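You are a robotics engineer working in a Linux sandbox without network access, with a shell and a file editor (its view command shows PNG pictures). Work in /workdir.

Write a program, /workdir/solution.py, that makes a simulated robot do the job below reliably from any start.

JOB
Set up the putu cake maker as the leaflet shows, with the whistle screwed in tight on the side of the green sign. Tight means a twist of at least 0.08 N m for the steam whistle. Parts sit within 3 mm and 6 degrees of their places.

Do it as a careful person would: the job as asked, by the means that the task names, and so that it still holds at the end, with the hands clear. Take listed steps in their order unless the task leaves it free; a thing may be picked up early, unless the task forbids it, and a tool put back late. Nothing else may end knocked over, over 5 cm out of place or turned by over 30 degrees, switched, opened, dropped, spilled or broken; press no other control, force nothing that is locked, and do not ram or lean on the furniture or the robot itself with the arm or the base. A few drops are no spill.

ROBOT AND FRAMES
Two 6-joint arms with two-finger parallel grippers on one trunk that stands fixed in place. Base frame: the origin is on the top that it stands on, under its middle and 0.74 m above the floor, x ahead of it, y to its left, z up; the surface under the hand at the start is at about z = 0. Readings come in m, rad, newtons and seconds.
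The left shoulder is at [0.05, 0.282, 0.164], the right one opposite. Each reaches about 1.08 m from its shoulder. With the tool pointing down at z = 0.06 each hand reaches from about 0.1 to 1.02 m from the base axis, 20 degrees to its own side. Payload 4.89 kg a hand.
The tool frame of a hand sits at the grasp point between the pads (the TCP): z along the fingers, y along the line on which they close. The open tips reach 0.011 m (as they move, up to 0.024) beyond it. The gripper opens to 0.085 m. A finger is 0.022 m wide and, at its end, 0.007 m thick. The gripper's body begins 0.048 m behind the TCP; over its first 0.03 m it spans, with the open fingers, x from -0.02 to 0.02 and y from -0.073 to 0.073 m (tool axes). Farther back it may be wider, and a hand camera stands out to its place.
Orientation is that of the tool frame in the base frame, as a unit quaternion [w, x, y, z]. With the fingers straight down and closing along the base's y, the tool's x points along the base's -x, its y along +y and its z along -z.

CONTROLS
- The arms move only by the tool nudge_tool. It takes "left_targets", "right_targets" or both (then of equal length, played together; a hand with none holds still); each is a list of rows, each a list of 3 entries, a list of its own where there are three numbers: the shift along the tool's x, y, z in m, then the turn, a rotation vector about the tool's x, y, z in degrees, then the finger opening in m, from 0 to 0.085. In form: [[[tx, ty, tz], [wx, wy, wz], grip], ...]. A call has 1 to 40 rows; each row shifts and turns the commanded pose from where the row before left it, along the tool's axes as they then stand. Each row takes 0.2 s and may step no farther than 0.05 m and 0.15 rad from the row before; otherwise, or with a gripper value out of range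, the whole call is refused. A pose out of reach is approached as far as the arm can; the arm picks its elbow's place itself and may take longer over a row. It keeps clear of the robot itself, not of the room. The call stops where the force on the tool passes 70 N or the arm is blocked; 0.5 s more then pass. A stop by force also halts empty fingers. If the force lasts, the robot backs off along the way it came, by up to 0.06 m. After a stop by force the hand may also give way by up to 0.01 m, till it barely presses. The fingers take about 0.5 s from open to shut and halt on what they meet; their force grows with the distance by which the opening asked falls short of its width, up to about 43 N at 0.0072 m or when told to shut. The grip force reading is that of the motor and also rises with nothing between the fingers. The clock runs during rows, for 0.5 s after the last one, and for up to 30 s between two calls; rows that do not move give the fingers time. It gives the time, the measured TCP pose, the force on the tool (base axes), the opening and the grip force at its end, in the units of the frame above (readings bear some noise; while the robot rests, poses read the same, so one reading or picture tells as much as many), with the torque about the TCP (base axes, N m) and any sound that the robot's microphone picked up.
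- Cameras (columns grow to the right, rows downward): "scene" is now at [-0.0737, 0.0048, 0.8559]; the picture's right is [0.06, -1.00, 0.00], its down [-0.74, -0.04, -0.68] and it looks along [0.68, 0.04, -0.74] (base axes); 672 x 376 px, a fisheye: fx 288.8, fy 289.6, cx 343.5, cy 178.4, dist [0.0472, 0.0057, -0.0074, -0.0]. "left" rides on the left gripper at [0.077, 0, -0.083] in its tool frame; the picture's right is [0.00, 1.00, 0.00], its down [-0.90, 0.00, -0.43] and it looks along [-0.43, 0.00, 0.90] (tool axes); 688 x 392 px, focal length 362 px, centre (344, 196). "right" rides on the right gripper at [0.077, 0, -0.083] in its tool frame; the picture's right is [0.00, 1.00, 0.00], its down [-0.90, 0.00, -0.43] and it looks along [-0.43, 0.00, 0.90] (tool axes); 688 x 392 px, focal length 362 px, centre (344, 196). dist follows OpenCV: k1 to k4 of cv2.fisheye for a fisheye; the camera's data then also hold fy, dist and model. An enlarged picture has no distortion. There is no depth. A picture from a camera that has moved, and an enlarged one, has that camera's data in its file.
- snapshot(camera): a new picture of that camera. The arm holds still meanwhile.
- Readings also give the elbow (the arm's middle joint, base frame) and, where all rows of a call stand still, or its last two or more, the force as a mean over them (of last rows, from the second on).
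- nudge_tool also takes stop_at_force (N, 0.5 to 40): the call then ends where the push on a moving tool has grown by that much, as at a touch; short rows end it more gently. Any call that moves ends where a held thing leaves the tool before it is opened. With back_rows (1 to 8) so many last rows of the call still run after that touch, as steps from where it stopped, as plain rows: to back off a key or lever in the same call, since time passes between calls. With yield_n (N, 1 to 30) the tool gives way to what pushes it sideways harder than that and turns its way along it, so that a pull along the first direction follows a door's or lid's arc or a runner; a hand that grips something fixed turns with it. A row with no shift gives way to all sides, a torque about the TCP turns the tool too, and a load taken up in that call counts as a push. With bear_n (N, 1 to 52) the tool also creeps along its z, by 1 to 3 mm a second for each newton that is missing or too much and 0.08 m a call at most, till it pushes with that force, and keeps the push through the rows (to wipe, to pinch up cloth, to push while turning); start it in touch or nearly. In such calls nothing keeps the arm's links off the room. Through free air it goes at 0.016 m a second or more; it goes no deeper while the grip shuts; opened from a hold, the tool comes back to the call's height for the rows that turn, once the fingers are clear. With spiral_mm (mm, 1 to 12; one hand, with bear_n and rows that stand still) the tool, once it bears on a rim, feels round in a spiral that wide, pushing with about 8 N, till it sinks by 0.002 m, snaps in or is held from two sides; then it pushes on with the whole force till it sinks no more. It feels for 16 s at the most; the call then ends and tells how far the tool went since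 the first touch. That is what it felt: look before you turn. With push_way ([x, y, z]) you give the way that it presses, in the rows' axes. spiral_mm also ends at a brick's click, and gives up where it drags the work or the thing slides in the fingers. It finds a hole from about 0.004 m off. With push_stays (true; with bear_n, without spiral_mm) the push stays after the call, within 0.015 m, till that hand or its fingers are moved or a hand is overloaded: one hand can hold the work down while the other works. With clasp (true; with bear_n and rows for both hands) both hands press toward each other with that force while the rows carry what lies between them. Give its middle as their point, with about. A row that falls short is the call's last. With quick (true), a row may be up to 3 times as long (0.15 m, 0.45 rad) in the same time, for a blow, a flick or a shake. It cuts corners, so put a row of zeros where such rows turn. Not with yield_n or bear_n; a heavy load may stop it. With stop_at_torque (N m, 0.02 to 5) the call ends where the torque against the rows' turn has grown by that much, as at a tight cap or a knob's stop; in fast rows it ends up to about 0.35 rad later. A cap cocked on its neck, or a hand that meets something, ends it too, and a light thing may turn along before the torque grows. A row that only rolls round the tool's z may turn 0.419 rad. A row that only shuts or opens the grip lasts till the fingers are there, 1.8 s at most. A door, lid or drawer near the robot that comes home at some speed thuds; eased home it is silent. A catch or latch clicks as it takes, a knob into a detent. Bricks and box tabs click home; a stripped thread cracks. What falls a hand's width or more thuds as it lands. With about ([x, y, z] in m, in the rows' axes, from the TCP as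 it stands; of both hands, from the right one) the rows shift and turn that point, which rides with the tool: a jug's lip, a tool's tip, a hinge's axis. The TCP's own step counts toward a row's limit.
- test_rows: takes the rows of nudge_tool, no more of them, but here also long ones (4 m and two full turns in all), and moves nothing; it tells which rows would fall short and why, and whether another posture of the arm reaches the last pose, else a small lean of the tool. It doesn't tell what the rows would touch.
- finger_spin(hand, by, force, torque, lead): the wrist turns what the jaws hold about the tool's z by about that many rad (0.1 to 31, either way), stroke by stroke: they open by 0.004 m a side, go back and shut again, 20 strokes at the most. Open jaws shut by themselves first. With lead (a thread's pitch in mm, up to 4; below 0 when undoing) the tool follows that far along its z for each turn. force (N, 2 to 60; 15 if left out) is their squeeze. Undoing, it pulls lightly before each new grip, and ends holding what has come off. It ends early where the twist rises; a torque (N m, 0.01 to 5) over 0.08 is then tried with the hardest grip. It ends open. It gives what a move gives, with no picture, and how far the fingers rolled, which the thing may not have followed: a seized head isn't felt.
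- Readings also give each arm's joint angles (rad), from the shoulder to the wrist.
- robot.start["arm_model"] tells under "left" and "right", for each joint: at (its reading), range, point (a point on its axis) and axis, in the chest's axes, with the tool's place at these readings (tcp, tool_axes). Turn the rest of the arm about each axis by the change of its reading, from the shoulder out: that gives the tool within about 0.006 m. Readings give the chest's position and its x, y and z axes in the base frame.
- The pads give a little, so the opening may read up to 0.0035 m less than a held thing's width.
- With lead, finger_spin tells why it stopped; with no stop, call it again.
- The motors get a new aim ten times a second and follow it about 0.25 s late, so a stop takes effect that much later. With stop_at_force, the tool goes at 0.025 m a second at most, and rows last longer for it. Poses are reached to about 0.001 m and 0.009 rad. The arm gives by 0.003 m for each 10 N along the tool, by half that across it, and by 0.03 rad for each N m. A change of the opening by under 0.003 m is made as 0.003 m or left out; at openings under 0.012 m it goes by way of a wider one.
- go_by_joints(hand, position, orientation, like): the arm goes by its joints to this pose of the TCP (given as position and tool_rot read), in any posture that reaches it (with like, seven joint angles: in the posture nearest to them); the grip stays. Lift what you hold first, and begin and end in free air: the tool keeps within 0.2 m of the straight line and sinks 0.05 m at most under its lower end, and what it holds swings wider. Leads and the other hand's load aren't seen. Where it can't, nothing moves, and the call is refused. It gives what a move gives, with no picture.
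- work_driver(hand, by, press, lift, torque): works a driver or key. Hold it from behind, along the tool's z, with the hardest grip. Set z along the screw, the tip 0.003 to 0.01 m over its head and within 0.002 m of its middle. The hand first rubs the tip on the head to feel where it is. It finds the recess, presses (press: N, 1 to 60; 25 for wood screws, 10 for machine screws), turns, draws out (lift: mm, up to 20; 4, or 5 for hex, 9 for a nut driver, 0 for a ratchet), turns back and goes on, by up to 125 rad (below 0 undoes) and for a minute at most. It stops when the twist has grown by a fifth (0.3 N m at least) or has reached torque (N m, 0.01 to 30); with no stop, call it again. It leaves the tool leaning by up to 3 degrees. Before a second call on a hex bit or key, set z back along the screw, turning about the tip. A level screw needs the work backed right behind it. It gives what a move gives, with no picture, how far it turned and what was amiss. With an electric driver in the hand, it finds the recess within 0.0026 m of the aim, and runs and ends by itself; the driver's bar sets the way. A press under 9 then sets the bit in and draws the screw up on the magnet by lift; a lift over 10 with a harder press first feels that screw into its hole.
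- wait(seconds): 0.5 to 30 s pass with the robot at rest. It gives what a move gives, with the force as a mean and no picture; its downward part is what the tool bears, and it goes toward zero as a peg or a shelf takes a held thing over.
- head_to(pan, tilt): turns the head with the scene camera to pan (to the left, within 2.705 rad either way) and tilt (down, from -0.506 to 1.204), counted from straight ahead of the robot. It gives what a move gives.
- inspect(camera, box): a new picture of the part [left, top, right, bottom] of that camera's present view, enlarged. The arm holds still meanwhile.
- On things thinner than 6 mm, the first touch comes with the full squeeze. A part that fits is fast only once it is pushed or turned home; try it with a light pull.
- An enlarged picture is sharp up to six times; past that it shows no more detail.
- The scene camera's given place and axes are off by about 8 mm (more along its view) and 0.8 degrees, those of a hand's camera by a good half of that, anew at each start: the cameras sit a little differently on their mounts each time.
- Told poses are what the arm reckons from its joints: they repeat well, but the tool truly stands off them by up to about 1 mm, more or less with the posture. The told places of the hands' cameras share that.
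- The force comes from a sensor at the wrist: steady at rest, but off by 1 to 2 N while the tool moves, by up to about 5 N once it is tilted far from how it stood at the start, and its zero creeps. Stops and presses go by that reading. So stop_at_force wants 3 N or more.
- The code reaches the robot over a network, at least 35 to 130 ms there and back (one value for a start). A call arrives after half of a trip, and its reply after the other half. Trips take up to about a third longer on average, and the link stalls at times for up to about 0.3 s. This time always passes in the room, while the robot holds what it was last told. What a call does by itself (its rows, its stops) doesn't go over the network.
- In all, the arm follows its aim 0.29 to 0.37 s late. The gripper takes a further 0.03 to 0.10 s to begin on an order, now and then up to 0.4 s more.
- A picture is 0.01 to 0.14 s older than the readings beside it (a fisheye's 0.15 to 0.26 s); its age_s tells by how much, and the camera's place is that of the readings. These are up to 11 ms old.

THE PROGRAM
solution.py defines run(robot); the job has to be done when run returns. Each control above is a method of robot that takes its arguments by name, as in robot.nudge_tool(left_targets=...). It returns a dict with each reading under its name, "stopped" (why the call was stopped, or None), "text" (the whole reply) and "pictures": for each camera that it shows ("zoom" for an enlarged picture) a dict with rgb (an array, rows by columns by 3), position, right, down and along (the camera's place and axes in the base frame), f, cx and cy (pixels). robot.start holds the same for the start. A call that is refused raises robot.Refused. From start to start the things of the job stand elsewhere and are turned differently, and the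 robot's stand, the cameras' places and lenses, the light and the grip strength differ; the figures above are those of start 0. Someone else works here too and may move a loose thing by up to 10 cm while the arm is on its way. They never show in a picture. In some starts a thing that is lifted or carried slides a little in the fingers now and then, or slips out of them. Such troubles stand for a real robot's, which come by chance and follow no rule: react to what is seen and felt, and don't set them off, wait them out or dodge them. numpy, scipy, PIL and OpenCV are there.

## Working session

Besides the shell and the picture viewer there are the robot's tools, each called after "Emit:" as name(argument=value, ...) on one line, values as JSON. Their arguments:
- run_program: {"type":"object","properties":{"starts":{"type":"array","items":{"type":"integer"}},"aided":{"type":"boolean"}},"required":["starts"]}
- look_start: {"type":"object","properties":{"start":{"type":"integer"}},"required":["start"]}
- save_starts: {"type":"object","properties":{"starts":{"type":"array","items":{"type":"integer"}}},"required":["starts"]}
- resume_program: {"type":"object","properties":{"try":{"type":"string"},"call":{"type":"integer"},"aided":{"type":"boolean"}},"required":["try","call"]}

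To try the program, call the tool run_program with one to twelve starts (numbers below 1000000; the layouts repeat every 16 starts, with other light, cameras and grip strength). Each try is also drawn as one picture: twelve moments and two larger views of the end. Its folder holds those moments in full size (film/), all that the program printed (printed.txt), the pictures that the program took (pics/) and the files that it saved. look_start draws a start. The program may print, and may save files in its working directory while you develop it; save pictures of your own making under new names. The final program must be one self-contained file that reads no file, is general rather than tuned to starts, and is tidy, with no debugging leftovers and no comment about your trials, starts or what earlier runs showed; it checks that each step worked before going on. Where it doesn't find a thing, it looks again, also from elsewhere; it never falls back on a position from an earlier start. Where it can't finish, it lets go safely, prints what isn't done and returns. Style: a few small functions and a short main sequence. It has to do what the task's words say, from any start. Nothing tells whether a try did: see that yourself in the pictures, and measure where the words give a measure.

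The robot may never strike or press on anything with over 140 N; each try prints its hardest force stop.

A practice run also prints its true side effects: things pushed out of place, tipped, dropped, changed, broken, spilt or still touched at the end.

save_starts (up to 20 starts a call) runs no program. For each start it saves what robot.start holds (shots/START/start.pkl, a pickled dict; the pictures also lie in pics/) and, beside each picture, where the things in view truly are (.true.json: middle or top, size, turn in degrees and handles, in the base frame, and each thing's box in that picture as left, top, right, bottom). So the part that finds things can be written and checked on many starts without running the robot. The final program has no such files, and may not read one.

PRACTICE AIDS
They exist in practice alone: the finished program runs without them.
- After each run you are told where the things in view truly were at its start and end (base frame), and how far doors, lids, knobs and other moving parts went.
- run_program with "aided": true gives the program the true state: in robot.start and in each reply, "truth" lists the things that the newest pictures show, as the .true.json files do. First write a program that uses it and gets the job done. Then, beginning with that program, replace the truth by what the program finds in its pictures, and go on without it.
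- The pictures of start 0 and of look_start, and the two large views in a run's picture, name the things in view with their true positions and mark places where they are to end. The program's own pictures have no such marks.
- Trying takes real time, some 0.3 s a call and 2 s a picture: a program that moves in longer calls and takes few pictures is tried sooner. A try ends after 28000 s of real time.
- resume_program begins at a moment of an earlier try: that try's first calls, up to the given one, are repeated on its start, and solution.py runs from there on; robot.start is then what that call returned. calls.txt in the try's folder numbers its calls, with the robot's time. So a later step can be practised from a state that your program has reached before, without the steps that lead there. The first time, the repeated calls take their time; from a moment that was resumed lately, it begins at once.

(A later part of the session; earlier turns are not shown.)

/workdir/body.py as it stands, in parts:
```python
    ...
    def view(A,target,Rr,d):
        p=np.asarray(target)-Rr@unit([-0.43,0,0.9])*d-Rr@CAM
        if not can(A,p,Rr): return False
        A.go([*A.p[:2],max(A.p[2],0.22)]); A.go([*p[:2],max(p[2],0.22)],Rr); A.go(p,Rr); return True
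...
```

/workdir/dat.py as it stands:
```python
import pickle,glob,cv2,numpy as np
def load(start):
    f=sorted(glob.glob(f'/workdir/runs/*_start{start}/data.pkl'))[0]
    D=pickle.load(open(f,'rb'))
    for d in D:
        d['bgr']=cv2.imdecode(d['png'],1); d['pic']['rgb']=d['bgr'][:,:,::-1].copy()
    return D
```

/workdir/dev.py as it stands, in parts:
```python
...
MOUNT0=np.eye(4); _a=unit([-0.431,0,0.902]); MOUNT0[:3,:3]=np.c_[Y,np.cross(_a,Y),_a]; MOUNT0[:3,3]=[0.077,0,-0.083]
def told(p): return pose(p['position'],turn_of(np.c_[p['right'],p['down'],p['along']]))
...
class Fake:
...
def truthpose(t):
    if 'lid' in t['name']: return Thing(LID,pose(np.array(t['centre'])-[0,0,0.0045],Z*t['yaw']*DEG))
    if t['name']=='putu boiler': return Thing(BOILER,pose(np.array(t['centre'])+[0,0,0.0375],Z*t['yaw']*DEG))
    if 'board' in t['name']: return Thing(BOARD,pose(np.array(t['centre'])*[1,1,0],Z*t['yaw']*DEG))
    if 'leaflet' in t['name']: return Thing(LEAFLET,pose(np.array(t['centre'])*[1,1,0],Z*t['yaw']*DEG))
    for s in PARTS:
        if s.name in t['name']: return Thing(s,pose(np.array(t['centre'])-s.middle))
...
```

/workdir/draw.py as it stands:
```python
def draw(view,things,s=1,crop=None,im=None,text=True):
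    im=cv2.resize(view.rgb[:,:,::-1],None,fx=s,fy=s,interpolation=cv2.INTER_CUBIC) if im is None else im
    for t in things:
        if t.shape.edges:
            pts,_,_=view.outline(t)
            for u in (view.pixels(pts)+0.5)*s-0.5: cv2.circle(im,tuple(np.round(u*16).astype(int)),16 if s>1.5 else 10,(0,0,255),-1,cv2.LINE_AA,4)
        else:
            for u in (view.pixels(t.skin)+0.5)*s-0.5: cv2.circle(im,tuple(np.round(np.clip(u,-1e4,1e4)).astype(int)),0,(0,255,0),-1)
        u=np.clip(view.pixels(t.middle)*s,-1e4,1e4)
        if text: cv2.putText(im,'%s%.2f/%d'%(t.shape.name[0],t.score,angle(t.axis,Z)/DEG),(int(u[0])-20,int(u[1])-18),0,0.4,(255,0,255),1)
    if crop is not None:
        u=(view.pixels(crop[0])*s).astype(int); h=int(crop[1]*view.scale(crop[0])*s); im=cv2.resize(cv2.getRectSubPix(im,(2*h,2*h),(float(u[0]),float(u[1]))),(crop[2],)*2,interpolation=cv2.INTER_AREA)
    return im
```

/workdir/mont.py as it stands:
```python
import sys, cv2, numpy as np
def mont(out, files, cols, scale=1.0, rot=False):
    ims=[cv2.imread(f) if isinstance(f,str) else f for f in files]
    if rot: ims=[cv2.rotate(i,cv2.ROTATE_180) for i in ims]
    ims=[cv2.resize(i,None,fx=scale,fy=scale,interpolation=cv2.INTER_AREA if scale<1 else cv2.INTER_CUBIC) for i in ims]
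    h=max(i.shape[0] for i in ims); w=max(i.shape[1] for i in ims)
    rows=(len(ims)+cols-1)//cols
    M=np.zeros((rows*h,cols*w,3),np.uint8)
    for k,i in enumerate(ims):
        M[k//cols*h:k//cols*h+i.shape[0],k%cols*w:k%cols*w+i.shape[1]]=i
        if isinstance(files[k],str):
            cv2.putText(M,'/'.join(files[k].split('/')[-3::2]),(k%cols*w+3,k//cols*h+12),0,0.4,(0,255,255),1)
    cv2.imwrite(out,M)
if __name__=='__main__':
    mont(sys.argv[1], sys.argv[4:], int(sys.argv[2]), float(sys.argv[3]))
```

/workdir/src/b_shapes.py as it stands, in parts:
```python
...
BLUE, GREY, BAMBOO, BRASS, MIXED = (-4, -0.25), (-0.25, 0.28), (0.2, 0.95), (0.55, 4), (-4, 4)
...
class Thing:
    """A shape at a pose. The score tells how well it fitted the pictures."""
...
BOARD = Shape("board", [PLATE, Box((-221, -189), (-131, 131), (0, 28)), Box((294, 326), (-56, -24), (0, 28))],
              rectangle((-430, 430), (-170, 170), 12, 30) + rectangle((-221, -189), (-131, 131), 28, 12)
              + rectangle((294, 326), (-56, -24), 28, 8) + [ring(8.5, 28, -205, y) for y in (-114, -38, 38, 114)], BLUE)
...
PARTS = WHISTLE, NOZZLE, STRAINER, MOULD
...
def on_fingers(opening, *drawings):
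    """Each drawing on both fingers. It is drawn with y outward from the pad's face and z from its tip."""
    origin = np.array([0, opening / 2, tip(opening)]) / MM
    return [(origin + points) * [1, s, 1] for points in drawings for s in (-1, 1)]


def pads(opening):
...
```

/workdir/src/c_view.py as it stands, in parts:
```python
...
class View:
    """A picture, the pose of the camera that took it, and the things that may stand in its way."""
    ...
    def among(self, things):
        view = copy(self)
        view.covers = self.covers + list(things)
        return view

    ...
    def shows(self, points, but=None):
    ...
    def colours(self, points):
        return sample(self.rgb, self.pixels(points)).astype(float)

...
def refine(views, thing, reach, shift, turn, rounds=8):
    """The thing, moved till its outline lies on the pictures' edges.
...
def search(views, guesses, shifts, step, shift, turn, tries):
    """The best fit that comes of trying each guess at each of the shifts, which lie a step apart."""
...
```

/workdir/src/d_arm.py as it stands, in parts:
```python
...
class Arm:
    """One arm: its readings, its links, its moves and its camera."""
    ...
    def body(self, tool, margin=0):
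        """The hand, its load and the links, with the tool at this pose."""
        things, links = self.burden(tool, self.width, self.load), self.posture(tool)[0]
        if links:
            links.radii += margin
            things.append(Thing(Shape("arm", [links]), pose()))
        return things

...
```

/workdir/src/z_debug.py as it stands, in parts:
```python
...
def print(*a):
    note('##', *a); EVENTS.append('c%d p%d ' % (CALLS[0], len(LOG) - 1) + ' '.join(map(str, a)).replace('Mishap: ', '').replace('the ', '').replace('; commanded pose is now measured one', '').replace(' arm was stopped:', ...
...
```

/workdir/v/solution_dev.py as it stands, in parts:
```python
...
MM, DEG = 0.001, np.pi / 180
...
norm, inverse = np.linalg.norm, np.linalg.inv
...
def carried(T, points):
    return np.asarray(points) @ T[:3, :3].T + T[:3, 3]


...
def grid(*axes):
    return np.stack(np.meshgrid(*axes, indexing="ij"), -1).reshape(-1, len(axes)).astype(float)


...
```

```bash
cd /workdir && ls runs | tr '\n' ' ' | head -c 3000; echo; ls shots | tr '\n' ' '; cat > cast.py <<'EOF'
import json,sys
from dev import *
def zoomview(run,idx,side):
    p=json.load(open(f'{run}/pics/{idx:03d}_zoom.json')); rgb=cv2.imread(f'{run}/pics/{idx:03d}_zoom.png')[:,:,::-1].copy()
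    cam=told(p); tool=cam@inverse(MOUNT0)
    return View(rgb,cam,p['f'],(p['cx']-.5,p['cy']-.5)),tool
def fitpads(view,tool,w=0.045):
    across=np.arange(-14,14,0.8)
    shifts=grid(across,across,np.arange(-24,24,2))*MM@view.camera[:3,:3].T
    sh=pads(w); sh.tint=MIXED
    return search([view],[Thing(sh,tool)],shifts,0.8*MM,12*MM,0.01,6)
if __name__=='__main__':
  for run in sorted(glob.glob('runs/03[46]_start*')):
    zs=sorted(glob.glob(run+'/pics/*_zoom.json'))[:2]
    out=[]
    for z,side in zip(zs,('left','right')):
        v,tool=zoomview(run,int(z.split('/')[-1][:3]),side)
        s=fitpads(v,tool)
        face=np.concatenate(on_fingers(0.045,grid([10.9],[3,4,5],np.arange(-34,-6,1.))))*MM
        inner=np.concatenate(on_fingers(0.045,grid(np.arange(-8,8,2.),[0],np.arange(-30,-6,2.))))*MM
        r=[]
        for pts in face,inner:
            c=np.median(v.colours(carried(s.pose,pts)),0)
            r.append('%3d %3d %3d  w=%5.2f g=%5.2f'%(*c,np.log((c[0]+8)/(c[2]+8)),np.log((c[1]+8)/np.sqrt((c[0]+8)*(c[2]+8)))))
        print(run[5:],side[0],'%.2f'%s.score,' | '.join(r),flush=True)
EOF
OMP_NUM_THREADS=1 python cast.py
```

```text
002_start0 003_start0 004_start0 005_start0 006_start11 007_start11 008_start11 009_start11 010_start11 011_start0 011_start14 012_start1 012_start13 012_start15 012_start2 012_start3 012_start4 012_start5 012_start6 013_start0 013_start1 013_start13 013_start14 013_start15 013_start2 013_start3 013_start4 013_start5 013_start6 014_start6 015_start0 016_start0 017_start17 017_start18 017_start19 017_start20 017_start23 017_start24 017_start25 017_start28 017_start29 017_start30 017_start31 017_start32 018_start5 019_start5 020_start11 020_start5 020_start6 021_start11 021_start5 021_start6 022_start0 022_start4 022_start5 022_start6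 023_start10 023_start12 023_start13 023_start14 023_start15 023_start2 023_start4 023_start6 024_start10 025_start10 026_start10 027_start12 028_start1 028_start10 028_start12 028_start13 028_start14 028_start2 028_start4 028_start7 029_start14 030_start35 030_start37 030_start38 030_start40 030_start41 030_start45 030_start47 030_start48 031_start49 031_start50 031_start51 031_start53 031_start54 031_start56 031_start59 031_start60 032_start50 032_start53 032_start56 032_start59 032_start60 032_start61 032_start66 032_start67 033_start50 033_start56 033_start59 033_start60 033_start66 033_start70 033_start73 033_start79 034_start100 034_start101 034_start102 034_start103 034_start104 034_start105 034_start106 034_start107 034_start96 034_start97 034_start98 034_start99 035_start112 035_start114 035_start116 035_start117 035_start119 035_start123 035_start124 035_start126 036_start204 036_start205 036_start206 036_start207 036_start208 036_start209 036_start210 036_start212 036_start215 036_start216 036_start218 036_start219 
0 1 10 11 12 13 14 15 2 3 4 5 6 7 8 9 034_start100 l 0.83 157 152 141  w= 0.11 g= 0.02 |  61  57  53  w= 0.12 g= 0.01
034_start100 r 0.80 152 151 155  w=-0.02 g=-0.01 |  65  62  60  w= 0.07 g=-0.01
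034_start101 l 0.78 168 167 160  w= 0.04 g= 0.02 |  59  56  51  w= 0.13 g= 0.02
034_start101 r 0.78 148 147 141  w= 0.05 g= 0.02 |  57  54  49  w= 0.13 g= 0.02
034_start102 l 0.77 210 210 200  w= 0.05 g= 0.02 |  79  77  69  w= 0.12 g= 0.04
034_start102 r 0.74 169 160 153  w= 0.09 g=-0.00 |  80  75  70  w= 0.12 g= 0.00
034_start103 l 0.71 149 146 134  w= 0.10 g= 0.03 |  50  47  41  w= 0.17 g= 0.04
034_start103 r 0.77 161 163 160  w= 0.01 g= 0.01 |  59  55  50  w= 0.14 g= 0.01
034_start104 l 0.72 190 173 148  w= 0.24 g= 0.03 |  67  57  46  w= 0.32 g= 0.02
034_start104 r 0.87 225 209 188  w= 0.17 g= 0.01 |  67  58  49  w= 0.27 g= 0.01
034_start105 l 0.74 177 175 174  w= 0.02 g= 0.00 |  62  60  56  w= 0.09 g= 0.02
034_start105 r 0.83 200 205 209  w=-0.04 g= 0.00 |  58  55  53  w= 0.09 g=-0.01
034_start106 l 0.83 255 255 255  w= 0.00 g= 0.00 | 119 110  94  w= 0.22 g= 0.04
034_start106 r 0.75 231 227 220  w= 0.05 g= 0.01 |  92  87  80  w= 0.13 g= 0.01
034_start107 l 0.81 168 174 172  w=-0.02 g= 0.02 |  58  61  58  w= 0.01 g= 0.04
034_start107 r 0.80 186 191 200  w=-0.07 g=-0.01 |  66  64  62  w= 0.06 g= 0.00
034_start96 l 0.84 145 148 143  w= 0.01 g= 0.03 |  52  52  49  w= 0.06 g= 0.03
034_start96 r 0.72 143 141 140  w= 0.02 g=-0.00 |  61  59  58  w= 0.04 g= 0.00
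034_start97 l 0.67 206 215 210  w=-0.02 g= 0.03 |  62  64  59  w= 0.04 g= 0.04
034_start97 r 0.86 175 177 174  w= 0.01 g= 0.01 |  54  54  50  w= 0.07 g= 0.03
034_start98 l 0.78 180 188 192  w=-0.06 g= 0.01 |  61  64  63  w=-0.02 g= 0.02
034_start98 r 0.81 168 173 180  w=-0.07 g=-0.01 |  57  56  55  w= 0.03 g= 0.00
034_start99 l 0.82 181 187 177  w= 0.02 g= 0.04 |  62  62  54  w= 0.12 g= 0.05
034_start99 r 0.77 178 168 152  w= 0.15 g= 0.02 |  63  56  47  w= 0.25 g= 0.03
036_start204 l 0.81 135 136 132  w= 0.02 g= 0.02 |  51  50  49  w= 0.03 g= 0.01
036_start204 r 0.76 142 156 168  w=-0.16 g= 0.01 |  45  46  46  w=-0.02 g= 0.01
036_start205 l 0.73 144 152 159  w=-0.09 g= 0.00 |  49  52  51  w=-0.04 g= 0.03
036_start205 r 0.81 152 153 147  w= 0.03 g= 0.02 |  52  50  45  w= 0.12 g= 0.03
036_start206 l 0.79 141 140 141  w= 0.00 g=-0.00 |  50  50  48  w= 0.04 g= 0.01
036_start206 r 0.80 186 178 173  w= 0.07 g=-0.01 |  61  56  51  w= 0.16 g= 0.00
036_start207 l 0.78 184 178 158  w= 0.15 g= 0.04 |  70  65  56  w= 0.20 g= 0.03
036_start207 r 0.71 181 171 156  w= 0.14 g= 0.02 |  74  66  57  w= 0.24 g= 0.02
036_start208 l 0.80 145 148 141  w= 0.03 g= 0.03 |  50  49  46  w= 0.07 g= 0.03
036_start208 r 0.75 157 162 167  w=-0.06 g= 0.00 |  63  62  63  w=-0.01 g=-0.01
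036_start209 l 0.83 194 196 181  w= 0.07 g= 0.04 |  83  79  73  w= 0.12 g= 0.02
036_start209 r 0.78 191 186 178  w= 0.07 g= 0.01 |  84  78  73  w= 0.13 g=-0.01
036_start210 l 0.83 157 156 141  w= 0.10 g= 0.04 |  65  63  57  w= 0.11 g= 0.03
036_start210 r 0.77 147 146 140  w= 0.05 g= 0.02 |  63  58  53  w= 0.15 g= 0.00
036_start212 l 0.74 221 232 229  w=-0.03 g= 0.03 |  69  70  63  w= 0.08 g= 0.05
036_start212 r 0.83 169 163 153  w= 0.09 g= 0.01 |  61  56  49  w= 0.19 g= 0.03
036_start215 l 0.73 163 172 174  w=-0.06 g= 0.02 |  54  55  54  w= 0.00 g= 0.02
036_start215 r 0.83 191 162 149  w= 0.24 g=-0.04 |  64  51  43  w= 0.35 g=-0.03
036_start216 l 0.75 159 161 155  w= 0.02 g= 0.02 |  53  52  48  w= 0.09 g= 0.03
036_start216 r 0.78 165 162 159  w= 0.04 g=-0.00 |  52  49  45  w= 0.13 g= 0.01
036_start218 l 0.71 191 198 191  w= 0.00 g= 0.03 |  57  59  53  w= 0.07 g= 0.06
036_start218 r 0.86 239 248 246  w=-0.03 g= 0.02 |  77  79  73  w= 0.05 g= 0.05
036_start219 l 0.76 193 195 191  w= 0.01 g= 0.01 |  66  65  60  w= 0.08 g= 0.04
036_start219 r 0.82 169 173 171  w=-0.01 g= 0.01 |  60  58  55  w= 0.08 g= 0.01
```

```bash
cd /workdir && cat src/g_plan.py src/h_steps.py
```

```text
# ---------------------------------------------------------------- planning

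@dataclass(eq=False)
class Seat:
    """Where a part belongs: its place on a thing, how deep it goes in and how far short of that it may be let go."""
    shape: Shape
    place: np.ndarray
    depth: float
    short: float
    on: Thing
    turns: np.ndarray

    @property
    def poses(self):
        return self.on.pose @ pose(self.place) @ self.turns

    def above(self, k, load, height):
        """The tool's pose that holds the load this high over the seat's pose number k."""
        return shifted(self.poses[k] @ inverse(load.pose), height * self.on.axis)

    def offset(self, part):
        return self.on.local(part.middle) - self.place - part.shape.middle

    def holds(self, part):
        """Whether the part is in the seat, as far as a picture can tell."""
        slack = 2 if self.shape is WHISTLE else 1
        return np.all(np.abs(self.offset(part)) < np.array([2.5, 2.5, 4]) * MM * slack) and (
            apart(self.poses, part.pose)[1].min() < 10 * DEG * slack)


@dataclass(eq=False)
class Grasp:
    """The tool's pose in a part's frame, and the part's width there."""
    pose: np.ndarray
    width: float
    cost: float = 0.0


# How high up a part is gripped, how wide it is there, how far the tips may reach past that point (mm), and a cost.
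GRIPS = {BOILER: [(-12, 3, 10, 0)],
         LID: [(14, 22, 10, 0)],
         WHISTLE: [(47, 19, 14, 0), (43, 19, 5, 1.4), (22, 16, 5, 2)],
         NOZZLE: [(33.75, 45, 11, 0), (4, 15, 4, 3)],
         STRAINER: [(11, 27, 5.5, 0), (1, 37, 7, 0.2), (17, 27, 4, 1.5)],
         MOULD: [(45, 38, 18, 0), (15, 38, 18, 0)]}
BACK, ROOM, MOST_LEAN = pose(-0.08 * Z), 14 * MM, 64 * DEG


@lru_cache(maxsize=None)
def grasps(shape):
    """All ways to grip a round part across its axis or end to end, the lid by its knob and the boiler by a wall."""
    walls = [turn @ pose(53.5 * MM * Y) @ spin for turn, spin in product(spins(2), repeat=2)]
    found, frames = [], {BOILER: walls, LID: pose(KNOB * MM * Y) @ spins(24)}.get(shape, spins(24))
    for (height, width, bite, cost), less, slant in product(GRIPS[shape], (0, 2.5, 6, 10), range(-165, 181, 15)):
        G = pose(height * MM * Z, slant * DEG * Y) @ DOWN @ pose(((bite - less) * MM - tip(width * MM)) * Z)
        if bite - less > 2 and between(Thing(hand((width + 2) * MM), frames[0] @ G), Thing(shape, pose())) > 0.6 * MM:
            found += [Grasp(frame @ G, width * MM, cost + 2 * less / bite) for frame in frames]
    if length := {WHISTLE: 59 * MM, MOULD: 60 * MM}.get(shape):
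        ends = pose(shape.middle, np.pi / 2 * X) @ pose((5 * MM - tip(length)) * Z)
        found += [Grasp(frame @ ends @ spin, length, 3) for frame in frames for spin in spins(2)]
    return found


def awkwardness(arm, tools):
    """A cost for each pose of the tool: for its lean, its turn and its reach."""
    tilt = np.arccos(np.clip(-tools[:, 2, 2], -1, 1))
    cost = 0.5 * tilt + 1.5 * tilt ** 2 + 0.1 * (1 + tools[:, 0, 0]) + arm.strain(tools)
    return np.where(tilt < MOST_LEAN, cost, np.inf)


class Planner:
    """Weighs up grasps and ways to put a part down, as things stand now."""

    def __init__(self, bench, part=None):
        self.bench, self.known = bench, {}
        self.obstacles = {arm: bench.obstacles(arm, part) for arm in bench.arms}

    def risk(self, arm, tool, opening, load=None):
        """A cost for how near the arm comes to things at this pose and on its ways to and from it."""
        key = arm, opening, (tool.round(4) + 0).tobytes()
            gap = partial(clearance, arm, self.obstacles[arm], opening)
            ways = [(None, tool @ BACK), (None, shifted(tool, 0.012 * Z))]
            ways += [(load, shifted(tool, z * Z)) for z in (0.04, 0.1)]
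            fits = abs(arm.posture(tool)[1]) < 2.6 and gap(None, tool) > 0.8 * MM
            least = min(gap(*way) for way in ways) if fits else 0
            self.known[key] = max(12 * MM / least - 1, 0) + self.bench.doubt(arm, tool) if least > 2 * MM else np.inf

    def way(self, arm, grasp, seat):
        """The number of the best of the seat's poses for a part held like this, and its cost."""
        tools, load = pose(seat.short * Z) @ seat.poses @ grasp.pose, Thing(seat.shape, inverse(grasp.pose))

        def surcharge(k):
            risk = self.risk(arm, tools[k], grasp.width + 8 * MM, load)
            return max(risk, self.risk(arm, tools[k], grasp.width)) if risk < np.inf else risk

        return next(by_cost(awkwardness(arm, tools), surcharge), (None, np.inf))

    def grasp(self, part, seat):
        """The arm and the grasp that best take the part to the seat, if any does."""
        choices = grasps(part.shape)
        tools = part.pose @ np.array([grasp.pose for grasp in choices])
        upright = (-seat.poses[:, 2] @ inverse(part.pose) @ tools[:, :, 2].T).max(0)
        extra = [grasp.cost for grasp in choices] + np.where(upright > np.cos(MOST_LEAN), 2 * (1 - upright), np.inf)
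        options = list(product(self.bench.arms, range(len(choices))))

        def surcharge(k):
            arm, n = options[k]
            risk = self.risk(arm, tools[n], choices[n].width + ROOM)
            return risk + self.way(arm, choices[n], seat)[1] if risk < np.inf else risk

        costs = np.concatenate([awkwardness(arm, tools) + extra for arm in self.bench.arms])
        for k, _ in by_cost(self.bench.varied(costs), surcharge):
            return options[k][0], choices[options[k][1]]
        return None


def seats_on(maker):
    """The seats on the lid, in the leaflet's order."""
    either_end = np.concatenate([spins(24), spins(24) @ pose(60 * MM * Z, np.pi * X)])
    rows = (NOZZLE, -14, 14, 6, spins(24)), (STRAINER, 14, 11, 7.5, spins(24)), (MOULD, 16, 20, 5, either_end)
    return [Seat(WHISTLE, np.array([0, WHISTLE_HOLE, -9]) * MM, 9 * MM, 6 * MM, maker, spins(24))] + [
        Seat(shape, np.array([x, 0, z]) * MM, depth * MM, short * MM, maker, turns)
        for shape, z, depth, short, turns in rows for x in HOLES]


def roomy_place(bench, boiler):
    """The nearest place to drag the boiler to where it is well on the board and no shoulder can meet the maker."""
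    def gaps(shape, frame, points):
        near = points[norm(points - frame[:3, 3], axis=1) < 0.35]
        return Thing(shape, frame).distance(near - shifts[..., None, :]).min(-1, initial=1)

    board, = bench.all(BOARD)
    flat = levelled(boiler)
    shifts = spins(36)[:, None, :3, 0] * np.arange(0, 0.16, 5 * MM)[:, None]
    sweeps = np.concatenate([arm.base + SHOULDER * spins(72)[:, :3, 0] for arm in bench.arms])
    shoulders = np.min([gaps(assembled(seats_on(boiler)), T @ pose(3 * MM * Z), sweeps) for T in flat @ spins(2)], 0)
    room = np.min([gaps(BOILER, flat, thing.skin) for thing in bench.on_board(boiler) + [MAST]], 0)
    places = board.local(flat[:3, 3] + shifts)
    costs = norm(shifts, axis=-1) + sum(weight * np.maximum(lack, 0) for weight, lack in (
        (20, 0.092 - shoulders), (5, np.abs(places[..., 1]) - 0.135), (1, 0.025 - room)))
    costs[np.minimum.accumulate(room, 1) < min(10 * MM, room[0, 0] - MM)] = np.inf
    turn = pose(turn=turn_of(inverse(board.pose) @ flat))
    return Seat(BOILER, places.reshape(-1, 3)[costs.argmin()], 0, 0, board, turn[None])


def resting_places(bench, part):
    """Ways to put the part on a free place of the board, the most upright first."""
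    board, = bench.all(BOARD)
    spots = grid(np.arange(-380, 381, 20), np.arange(-120, 121, 20), [12]) * MM
    above = carried(board.pose, spots) + 0.04 * Z
    room = np.min([thing.distance(above) + 0.03 * (thing.shape in PARTS) for thing in bench.on_board(part)], 0)
    handy = [0.4, -0.05, 0.05] + 0.12 * np.sin(2 * bench.mishaps) * Y
    merit = np.minimum(room, 0.11) - 0.2 * norm(above - handy, axis=1)
    for tilt in [*RESTS[part.shape], angle(part.axis, Z) / DEG] if part.shape in RESTS else []:
        lying = pose(turn=tilt * DEG * Y) @ pose(-part.shape.middle)
        lying = shifted(lying, -Thing(part.shape, lying).skin[:, 2].min() * Z)
        turns = (spins(12 if tilt else 1)[:, None] @ lying @ spins(24)).reshape(-1, 4, 4)
        yield Seat(part.shape, spots[merit.argmax()], 0, 3 * MM, board, turns)


# ---------------------------------------------------------------- taking and placing

def close_in(arm, goal):
    """Moves the open fingers forward to the goal, unless they touch something before they are about there."""
    arm.move(goal @ pose(-0.045 * Z))
    if arm.feel(goal, 0.005, 5) and apart(arm.tool, goal)[0] > 3.5 * MM:
        arm.move(goal @ BACK)
        raise Trouble("the fingers met something")


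def reach_for(bench, part, seat):
    """Brings open fingers around the part, looking at it anew on the way. Returns the arm and its grasp, if any.

    The grasp is one that takes the part to the seat, or else to where it is easier to take."""
    for _ in range(4):
        planner, targets = Planner(bench, part), chain([seat], resting_places(bench, part))
        arm, grasp = next(filter(None, (planner.grasp(part, target) for target in targets)), (None, None))
        if not arm:
            return None, None
        arm.opening, expected = grasp.width + ROOM, part.pose
        bench.travel(arm, part.pose @ grasp.pose @ (BACK @ BACK if part.shape is BOILER else BACK))
        if not recheck(bench, bench.picture(arm, part.middle, 2 * part.shape.radius + 0.05), part):
            raise Trouble(f"the {part.shape.name} is no longer where it was")
        goal = part.pose @ grasp.pose
        near = np.all(np.less(apart(part.pose, expected), (12 * MM, 8 * DEG)))
        if near and Planner(bench, part).risk(arm, goal, arm.opening) < np.inf and bench.reaches(arm, goal):
            close_in(arm, goal)
            return arm, grasp
    raise Trouble(f"the {part.shape.name} doesn't look the same twice")


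def grip(bench, part, seat):
    """Grips the part on its way to the seat. Returns the arm, unless there is no way."""
    arm, grasp = reach_for(bench, part, seat)
    if arm:
        arm.set_fingers(0)
        if abs(arm.width - grasp.width) > min(4 * MM, 0.6 * grasp.width):
            let_go(arm, grasp.width + ROOM)
            raise Trouble(f"the fingers missed the {part.shape.name}")
    return arm


def lift(bench, arm, part):
    bench.things.remove(part)
    arm.load, arm.grip = Thing(part.shape, inverse(arm.tool) @ part.pose), arm.width
    arm.move(shifted(arm.tool, 0.05 * Z), 0.015)
    return arm


def let_go(arm, opening):
    arm.set_fingers(opening)
    arm.load = None
    arm.move(arm.tool @ BACK, 0.02)


def check_load(arm, view):
    """Fits the load's pose in the fingers anew, as it may have slid."""
    view.covers = [cover for cover in view.covers if cover.shape is not arm.load.shape]
    held, steps = arm.held, np.arange(-16, 17, 1.5) * MM
    guesses = [Thing(held.shape, turned(held.pose, a * DEG * arm.tool[:3, 1], arm.tool[:3, 3])) for a in (0, -9, 9)]
    fit = track([view], guesses, grid(steps, [0], steps) @ arm.tool[:3, :3].T, 1.5 * MM, 3 * MM, 0.05)
    fit = polish(view, fit) if fit.score < 0.42 else fit
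    if fit.score < 0.8 * FOUND:
        raise Trouble(f"the {held.shape.name} doesn't show in the fingers")
    arm.load.pose = inverse(arm.tool) @ fit.pose


def lower(arm, seat, k):
    """Lowers the load by feel till it rests in the seat. Where it catches on the rim, it is eased in."""
    def lacking():
        return (arm.tool - above(0))[:3, 3] @ seat.on.axis

    above = partial(seat.above, k, arm.load)
    arm.move(above(seat.depth + 5 * MM), 0.015)
    arm.move(above(seat.depth + 4 * MM))
    touched = arm.feel(above(-5 * MM), 0.001, 4)
    if seat.short < lacking() < seat.depth + 3 * MM:
        touched = arm.feel(shifted(arm.tool, -(lacking() + 5 * MM) * seat.on.axis), 0.001, 7)
    if seat.short < lacking() < seat.depth + 3 * MM:
        arm.wiggle(-seat.on.axis)
    if not touched or lacking() > seat.short:
        arm.move(above(seat.depth + 0.02), 0.015)
        raise Trouble(f"the {seat.shape.name} doesn't go in")


def put(bench, arm, seat):
    """Carries the load to the seat, looks at both, and puts it in. Returns the part, unless there is no way."""
    for _ in range(3):
        k, _ = Planner(bench).way(arm, Grasp(inverse(arm.load.pose), arm.grip), seat)
        if k is None:
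            break
        above = partial(seat.above, k, arm.load)
        bench.travel(arm, above(seat.depth + 0.035))
        view = bench.picture(arm, carried(seat.poses[k], 0.03 * Z), 2 * seat.shape.radius + 0.09)
        if seat.on.shape not in (BOARD, BOILER):
            sight(bench, [view])
        check_load(arm, view)
        if Planner(bench).risk(arm, above(seat.short), arm.grip) < np.inf and bench.reaches(arm, above(0)):
            lower(arm, seat, k)
            bench.things.append(arm.held)
            let_go(arm, arm.grip + 8 * MM)
            return bench.things[-1]
    return None


def mistaken(view, mould, maker):
    """Whether a mould's fit lies only on the rings of the parts below its seat, which a view from aside tells."""
    aside = angle(view.eye - mould.middle, maker.axis) > 10 * DEG
    return aside and rated([view.besides([maker])], mould).score < 0.05


def sits(bench, arm, part, seat):
    """Looks whether the part sits in its seat."""
    view = bench.picture(arm, part.middle, 2 * part.shape.radius + 0.08)
    if seat.shape is not LID:
        sight(bench, [view])
    recheck(bench, view, part, 8 * MM, [seat.poses[apart(seat.poses, part.pose)[1].argmin()]])
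    if part.shape is MOULD and mistaken(view, part, bench.maker):
        part.score = 0
    return part.credible and seat.holds(part)


def screw_in(bench, whistle, seat):
    """Grips the whistle in line with its hole and turns it till it is tight."""
    height = seat.on.local(whistle.pose[:3, 3])[2] - seat.place[2] + 33 * MM + tip(19 * MM)
    planner, grasp = Planner(bench, whistle), Grasp(pose(height * Z) @ DOWN, 19 * MM)
    arm = min(bench.arms, key=lambda arm: planner.way(arm, grasp, seat)[1] - apart(arm.tool, arm.home)[0])
    k, arm.opening = planner.way(arm, grasp, seat)[0], grasp.width + ROOM
    if k is None:
        raise Trouble("there is no way to turn the whistle")
    bench.travel(arm, seat.poses[k] @ grasp.pose @ BACK)
    sight(bench, [bench.picture(arm, seat.poses[k][:3, 3], 0.16)])
    close_in(arm, seat.poses[k] @ grasp.pose)
    tight = any(arm.spin() for _ in range(6))
    let_go(arm, grasp.width + ROOM)
    whistle.pose = seat.poses[k]
    if not (sits(bench, arm, whistle, seat) and tight and seat.offset(whistle)[2] < 2.5 * MM):
        raise Trouble("the whistle isn't screwed home")
```

Emit:
save_starts(starts=[1000,1001,1002,1003,1004,1005,1006,1007,1008,1009,1010,1011,1012,1013,1014,1015,1016,1017,1018,1019])

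```text
shots/1000: start.pkl, pics/000_scene.true.json, pics/000_right.true.json, pics/000_left.true.json
shots/1001: start.pkl, pics/000_scene.true.json, pics/000_right.true.json, pics/000_left.true.json
shots/1002: start.pkl, pics/000_scene.true.json, pics/000_right.true.json, pics/000_left.true.json
shots/1003: start.pkl, pics/000_scene.true.json, pics/000_right.true.json, pics/000_left.true.json
shots/1004: start.pkl, pics/000_scene.true.json, pics/000_right.true.json, pics/000_left.true.json
shots/1005: start.pkl, pics/000_scene.true.json, pics/000_right.true.json, pics/000_left.true.json
shots/1006: start.pkl, pics/000_scene.true.json, pics/000_right.true.json, pics/000_left.true.json
shots/1007: start.pkl, pics/000_scene.true.json, pics/000_right.true.json, pics/000_left.true.json
shots/1008: start.pkl, pics/000_scene.true.json, pics/000_right.true.json, pics/000_left.true.json
shots/1009: start.pkl, pics/000_scene.true.json, pics/000_right.true.json, pics/000_left.true.json
shots/1010: start.pkl, pics/000_scene.true.json, pics/000_right.true.json, pics/000_left.true.json
shots/1011: start.pkl, pics/000_scene.true.json, pics/000_right.true.json, pics/000_left.true.json
shots/1012: start.pkl, pics/000_scene.true.json, pics/000_right.true.json, pics/000_left.true.json
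shots/1013: start.pkl, pics/000_scene.true.json, pics/000_right.true.json, pics/000_left.true.json
shots/1014: start.pkl, pics/000_scene.true.json, pics/000_right.true.json, pics/000_left.true.json
shots/1015: start.pkl, pics/000_scene.true.json, pics/000_right.true.json, pics/000_left.true.json
shots/1016: start.pkl, pics/000_scene.true.json, pics/000_right.true.json, pics/000_left.true.json
shots/1017: start.pkl, pics/000_scene.true.json, pics/000_right.true.json, pics/000_left.true.json
shots/1018: start.pkl, pics/000_scene.true.json, pics/000_right.true.json, pics/000_left.true.json
shots/1019: start.pkl, pics/000_scene.true.json, pics/000_right.true.json, pics/000_left.true.json
```

```bash
cd /workdir; ls shots/1000 shots/1000/pics; head -c 1500 shots/1000/pics/000_left.true.json
```

```text
shots/1000:
pics
start.pkl

shots/1000/pics:
000_left.json
000_left.png
000_left.true.json
000_right.json
000_right.png
000_right.true.json
000_scene.json
000_scene.png
000_scene.true.json
{"time_s": 0.0, "things": [{"name": "putu boiler", "centre": [0.215, -0.054, 0.05], "size": [0.306, 0.11, 0.075], "yaw": -120.0, "tilt": 0, "foot_top_z": [0.012, 0.087]}, {"name": "boiler lid", "centre": [0.437, -0.046, 0.03], "size": [0.274, 0.114, 0.035], "yaw": -90.0, "tilt": 0, "foot_top_z": [0.012, 0.047]}, {"name": "steam nozzle", "centre": [0.19, 0.22, 0.032], "size": [0.045, 0.045, 0.039], "yaw": -13.0, "tilt": 0, "foot_top_z": [0.012, 0.051]}, {"name": "brass strainer", "centre": [0.202, 0.293, 0.023], "size": [0.037, 0.037, 0.022], "yaw": 170.0, "tilt": 0, "foot_top_z": [0.012, 0.034]}, {"name": "putu bamboo mould", "centre": [0.227, -0.311, 0.042], "size": [0.037, 0.037, 0.06], "yaw": -96.0, "tilt": 0, "foot_top_z": [0.012, 0.072]}, {"name": "steam nozzle", "centre": [0.406, 0.227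, 0.032], "size": [0.045, 0.045, 0.039], "yaw": -66.0, "tilt": 0, "foot_top_z": [0.012, 0.051], "box": [0, 111, 41, 157]}, {"name": "brass strainer", "centre": [0.422, 0.337, 0.023], "size": [0.037, 0.037, 0.022], "yaw": 5.0, "tilt": 0, "foot_top_z": [0.012, 0.034], "box": [115, 123, 155, 157]}, {"name": "putu bamboo mould", "centre": [0.325, -0.444, 0.042], "size": [0.037, 0.037, 0.06], "yaw": -31.0, "tilt": 0, "foot_top_z": [0.012, 0.072]}, {"name": "steam nozzle", "centre": [0.38, 0.16, 0.034], "size": [0.045, 0.045, 0.039], "yaw": -90.0, "tilt": 0, "foot_top_z": [0.014, 0.053]}, {"name": "brass strainer", "centre": [0.334, 0.242, 0.023], "size": [0.037, 0.037, 0.022], "yaw": 82.0, "til
```

Emit:
save_starts(starts=[1020,1021,1022,1023,1024,1025,1026,1027,1028,1029,1030,1031,1032,1033,1034,1035,1036,1037,1038,1039])

```text
shots/1020: start.pkl, pics/000_scene.true.json, pics/000_right.true.json, pics/000_left.true.json
shots/1021: start.pkl, pics/000_scene.true.json, pics/000_right.true.json, pics/000_left.true.json
shots/1022: start.pkl, pics/000_scene.true.json, pics/000_right.true.json, pics/000_left.true.json
shots/1023: start.pkl, pics/000_scene.true.json, pics/000_right.true.json, pics/000_left.true.json
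shots/1024: start.pkl, pics/000_scene.true.json, pics/000_right.true.json, pics/000_left.true.json
shots/1025: start.pkl, pics/000_scene.true.json, pics/000_right.true.json, pics/000_left.true.json
shots/1026: start.pkl, pics/000_scene.true.json, pics/000_right.true.json, pics/000_left.true.json
shots/1027: start.pkl, pics/000_scene.true.json, pics/000_right.true.json, pics/000_left.true.json
shots/1028: start.pkl, pics/000_scene.true.json, pics/000_right.true.json, pics/000_left.true.json
shots/1029: start.pkl, pics/000_scene.true.json, pics/000_right.true.json, pics/000_left.true.json
shots/1030: start.pkl, pics/000_scene.true.json, pics/000_right.true.json, pics/000_left.true.json
shots/1031: start.pkl, pics/000_scene.true.json, pics/000_right.true.json, pics/000_left.true.json
shots/1032: start.pkl, pics/000_scene.true.json, pics/000_right.true.json, pics/000_left.true.json
shots/1033: start.pkl, pics/000_scene.true.json, pics/000_right.true.json, pics/000_left.true.json
shots/1034: start.pkl, pics/000_scene.true.json, pics/000_right.true.json, pics/000_left.true.json
shots/1035: start.pkl, pics/000_scene.true.json, pics/000_right.true.json, pics/000_left.true.json
shots/1036: start.pkl, pics/000_scene.true.json, pics/000_right.true.json, pics/000_left.true.json
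shots/1037: start.pkl, pics/000_scene.true.json, pics/000_right.true.json, pics/000_left.true.json
shots/1038: start.pkl, pics/000_scene.true.json, pics/000_right.true.json, pics/000_left.true.json
shots/1039: start.pkl, pics/000_scene.true.json, pics/000_right.true.json, pics/000_left.true.json
```

Emit:
save_starts(starts=[1040,1041,1042,1043,1044,1045,1046,1047,1048,1049,1050,1051,1052,1053,1054,1055,1056,1057,1058,1059])

```text
shots/1040: start.pkl, pics/000_scene.true.json, pics/000_right.true.json, pics/000_left.true.json
shots/1041: start.pkl, pics/000_scene.true.json, pics/000_right.true.json, pics/000_left.true.json
shots/1042: start.pkl, pics/000_scene.true.json, pics/000_right.true.json, pics/000_left.true.json
shots/1043: start.pkl, pics/000_scene.true.json, pics/000_right.true.json, pics/000_left.true.json
shots/1044: start.pkl, pics/000_scene.true.json, pics/000_right.true.json, pics/000_left.true.json
shots/1045: start.pkl, pics/000_scene.true.json, pics/000_right.true.json, pics/000_left.true.json
shots/1046: start.pkl, pics/000_scene.true.json, pics/000_right.true.json, pics/000_left.true.json
shots/1047: start.pkl, pics/000_scene.true.json, pics/000_right.true.json, pics/000_left.true.json
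shots/1048: start.pkl, pics/000_scene.true.json, pics/000_right.true.json, pics/000_left.true.json
shots/1049: start.pkl, pics/000_scene.true.json, pics/000_right.true.json, pics/000_left.true.json
shots/1050: start.pkl, pics/000_scene.true.json, pics/000_right.true.json, pics/000_left.true.json
shots/1051: start.pkl, pics/000_scene.true.json, pics/000_right.true.json, pics/000_left.true.json
shots/1052: start.pkl, pics/000_scene.true.json, pics/000_right.true.json, pics/000_left.true.json
shots/1053: start.pkl, pics/000_scene.true.json, pics/000_right.true.json, pics/000_left.true.json
shots/1054: start.pkl, pics/000_scene.true.json, pics/000_right.true.json, pics/000_left.true.json
shots/1055: start.pkl, pics/000_scene.true.json, pics/000_right.true.json, pics/000_left.true.json
shots/1056: start.pkl, pics/000_scene.true.json, pics/000_right.true.json, pics/000_left.true.json
shots/1057: start.pkl, pics/000_scene.true.json, pics/000_right.true.json, pics/000_left.true.json
shots/1058: start.pkl, pics/000_scene.true.json, pics/000_right.true.json, pics/000_left.true.json
shots/1059: start.pkl, pics/000_scene.true.json, pics/000_right.true.json, pics/000_left.true.json
```

Emit:
save_starts(starts=[1060,1061,1062,1063,1064,1065,1066,1067,1068,1069,1070,1071,1072,1073,1074,1075,1076,1077,1078,1079])

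```text
shots/1060: start.pkl, pics/000_scene.true.json, pics/000_right.true.json, pics/000_left.true.json
shots/1061: start.pkl, pics/000_scene.true.json, pics/000_right.true.json, pics/000_left.true.json
shots/1062: start.pkl, pics/000_scene.true.json, pics/000_right.true.json, pics/000_left.true.json
shots/1063: start.pkl, pics/000_scene.true.json, pics/000_right.true.json, pics/000_left.true.json
shots/1064: start.pkl, pics/000_scene.true.json, pics/000_right.true.json, pics/000_left.true.json
shots/1065: start.pkl, pics/000_scene.true.json, pics/000_right.true.json, pics/000_left.true.json
shots/1066: start.pkl, pics/000_scene.true.json, pics/000_right.true.json, pics/000_left.true.json
shots/1067: start.pkl, pics/000_scene.true.json, pics/000_right.true.json, pics/000_left.true.json
shots/1068: start.pkl, pics/000_scene.true.json, pics/000_right.true.json, pics/000_left.true.json
shots/1069: start.pkl, pics/000_scene.true.json, pics/000_right.true.json, pics/000_left.true.json
shots/1070: start.pkl, pics/000_scene.true.json, pics/000_right.true.json, pics/000_left.true.json
shots/1071: start.pkl, pics/000_scene.true.json, pics/000_right.true.json, pics/000_left.true.json
shots/1072: start.pkl, pics/000_scene.true.json, pics/000_right.true.json, pics/000_left.true.json
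shots/1073: start.pkl, pics/000_scene.true.json, pics/000_right.true.json, pics/000_left.true.json
shots/1074: start.pkl, pics/000_scene.true.json, pics/000_right.true.json, pics/000_left.true.json
shots/1075: start.pkl, pics/000_scene.true.json, pics/000_right.true.json, pics/000_left.true.json
shots/1076: start.pkl, pics/000_scene.true.json, pics/000_right.true.json, pics/000_left.true.json
shots/1077: start.pkl, pics/000_scene.true.json, pics/000_right.true.json, pics/000_left.true.json
shots/1078: start.pkl, pics/000_scene.true.json, pics/000_right.true.json, pics/000_left.true.json
shots/1079: start.pkl, pics/000_scene.true.json, pics/000_right.true.json, pics/000_left.true.json
```

```bash
cd /workdir && python mont.py v/a.png 3 0.6 shots/100[0-3]/pics/000_left.png shots/100[0-4]/pics/000_right.png
```

```text
(no output)
```

View /workdir/v/a.png

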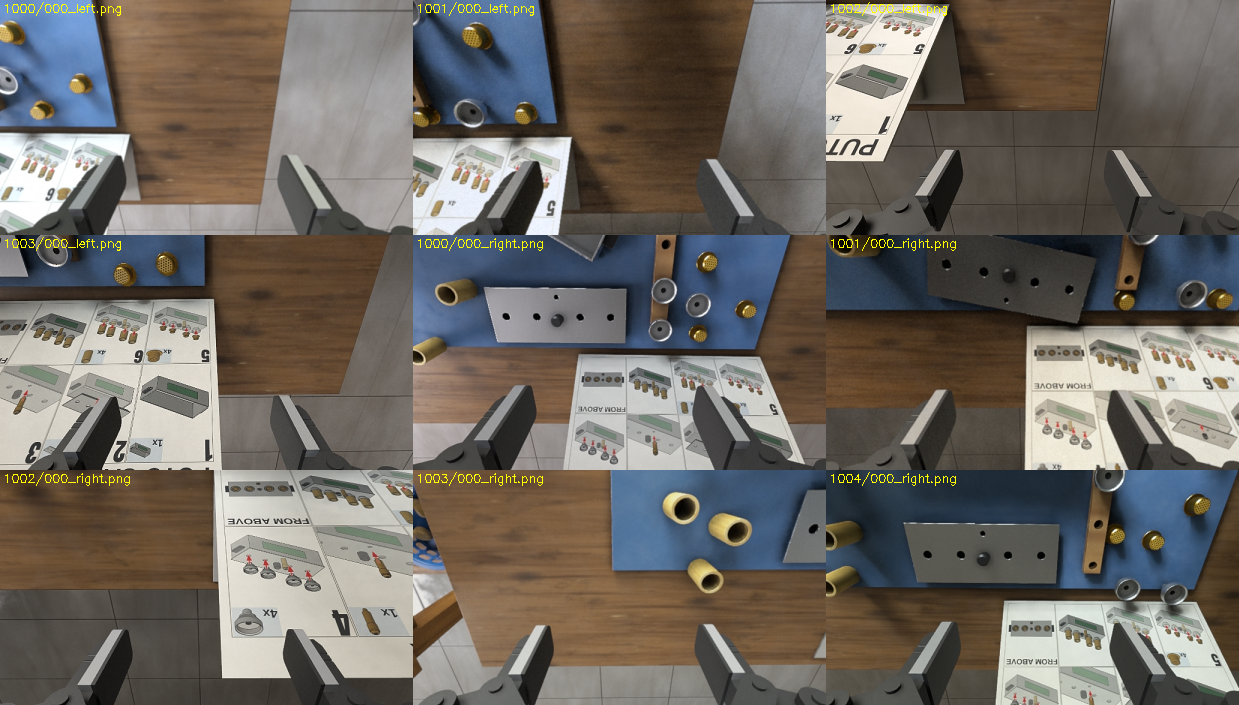

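```bash
cd /workdir && cat > cast2.py <<'EOF'
import json,sys
from dev import *
from cast import fitpads
from multiprocessing import Pool
def warm(c): return np.log((c[...,0]+8)/(c[...,2]+8))
def one(s):
    f=Fake(s); out=[]
    for side in 'left','right':
        a=Arm(f,side); p=f.start['pictures'][side]
        v=View(p['rgb'],a.tool@a.mount,p['f'],(p['cx']-.5,p['cy']-.5))
        fit=fitpads(v,a.tool,a.width)
        core=carried(fit.pose,fit.shape.core); core=core[v.shows(core)]
        face=np.concatenate(on_fingers(a.width,grid([10.9],[3,4,5],np.arange(-30,-6,1.))))*MM
        d=dict(s=s,side=side,score=fit.score,core=v.colours(core),face=v.colours(carried(fit.pose,face)),things=[])
        cam=a.tool@inverse(fit.pose)@v.camera
        v=View(p['rgb'],cam,p['f'],(p['cx']-.5,p['cy']-.5),a.body(a.tool))
        T=[(t,truthpose(t)) for t in json.load(open(f'shots/{s}/pics/000_{side}.true.json'))['things']]
        T=[x for t,x in T if x is not None and t['tilt']<5]
        for x in T:
            vv=v.among([o for o in T if o is not x and o.shape is not BOARD])
            c=carried(x.pose,x.shape.core); sh=vv.shows(c)
            if sh.sum()>(30 if x.shape in PARTS else 8):
                if x.shape in PARTS: x=refine([vv],x,3*MM,5*MM,0.02); c=carried(x.pose,x.shape.core)
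                d['things'].append((x.shape.name,v.colours(c)[sh]))
        out.append(d)
    return out
if __name__=='__main__':
    with Pool(2) as P: R=sum(P.map(one,list(range(16))+list(range(1000,1080))),[])
    pickle.dump(R,open('cast.pkl','wb'))
EOF
OMP_NUM_THREADS=1 python cast2.py && cat > cast3.py <<'EOF'
import pickle,numpy as np
R=pickle.load(open('cast.pkl','rb'))
def warm(c): return np.log((c[...,0]+8)/(c[...,2]+8))
print('scores',np.percentile([d['score'] for d in R],[0,5,50]))
for key in 'core','face':
    w=np.array([np.median(warm(d[key])) for d in R]); print(key,np.percentile(w,[0,2,10,50,90,98,100]).round(2),w.std().round(3))
    for name in ('lid','boiler','board','leaflet','nozzle','strainer','mould','whistle'):
        P=np.array([(np.median(warm(d[key])),*np.percentile(warm(c),[50,25,75])) for d in R for n,c in d['things'] if n==name])
        if len(P)>5:
            k=np.polyfit(P[:,0],P[:,1],1)
            print('  %-9s n=%3d raw'%(name,len(P)),np.percentile(P[:,1],[0,2,50,98,100]).round(2),'sd %.3f'%P[:,1].std(),'slope %.2f'%k[0],'corr',np.percentile(P[:,1]-P[:,0]+np.median(w),[0,2,50,98,100]).round(2),'sd %.3f'%(P[:,1]-P[:,0]).std())
w=[(round(float(np.median(warm(d['core']))),2),d['s'],d['side'][0],int(np.median(d['face']))) for d in R]
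print(sorted(w)[:10],sorted(w)[-10:],sep='\n'); print(sorted(w,key=lambda x:x[3])[:8],sorted(w,key=lambda x:x[3])[-8:],sep='\n')
EOF
python cast3.py
```

```text
scores [0.57306196 0.62457282 0.74856342]
core [-0.08 -0.07  0.    0.08  0.19  0.25  0.43] 0.078
face [-0.13 -0.11 -0.06  0.02  0.11  0.16  0.22] 0.066
[(-0.08, 1020, 'r', 221), (-0.07, 10, 'l', 151), (-0.07, 1017, 'r', 141), (-0.07, 1049, 'r', 172), (-0.07, 1060, 'r', 213), (-0.05, 0, 'r', 174), (-0.04, 0, 'l', 193), (-0.04, 6, 'r', 154), (-0.04, 9, 'r', 176), (-0.04, 10, 'r', 164)]
[(0.21, 1054, 'l', 110), (0.22, 1044, 'r', 158), (0.23, 1074, 'l', 189), (0.24, 11, 'r', 176), (0.24, 1065, 'l', 151), (0.25, 1072, 'r', 224), (0.26, 1011, 'r', 254), (0.26, 1045, 'r', 240), (0.27, 1052, 'l', 164), (0.43, 1077, 'r', 252)]
[(0.12, 1039, 'r', 81), (0.17, 1024, 'r', 104), (-0.02, 1033, 'l', 110), (0.21, 1054, 'l', 110), (0.08, 1016, 'l', 111), (-0.04, 1035, 'r', 121), (0.0, 1012, 'l', 122), (0.04, 1024, 'l', 122)]
[(0.04, 1029, 'r', 248), (0.06, 1043, 'r', 250), (0.43, 1077, 'r', 252), (0.26, 1011, 'r', 254), (0.18, 1062, 'r', 254), (0.09, 3, 'r', 255), (0.17, 1013, 'r', 255), (0.03, 1059, 'r', 255)]
```

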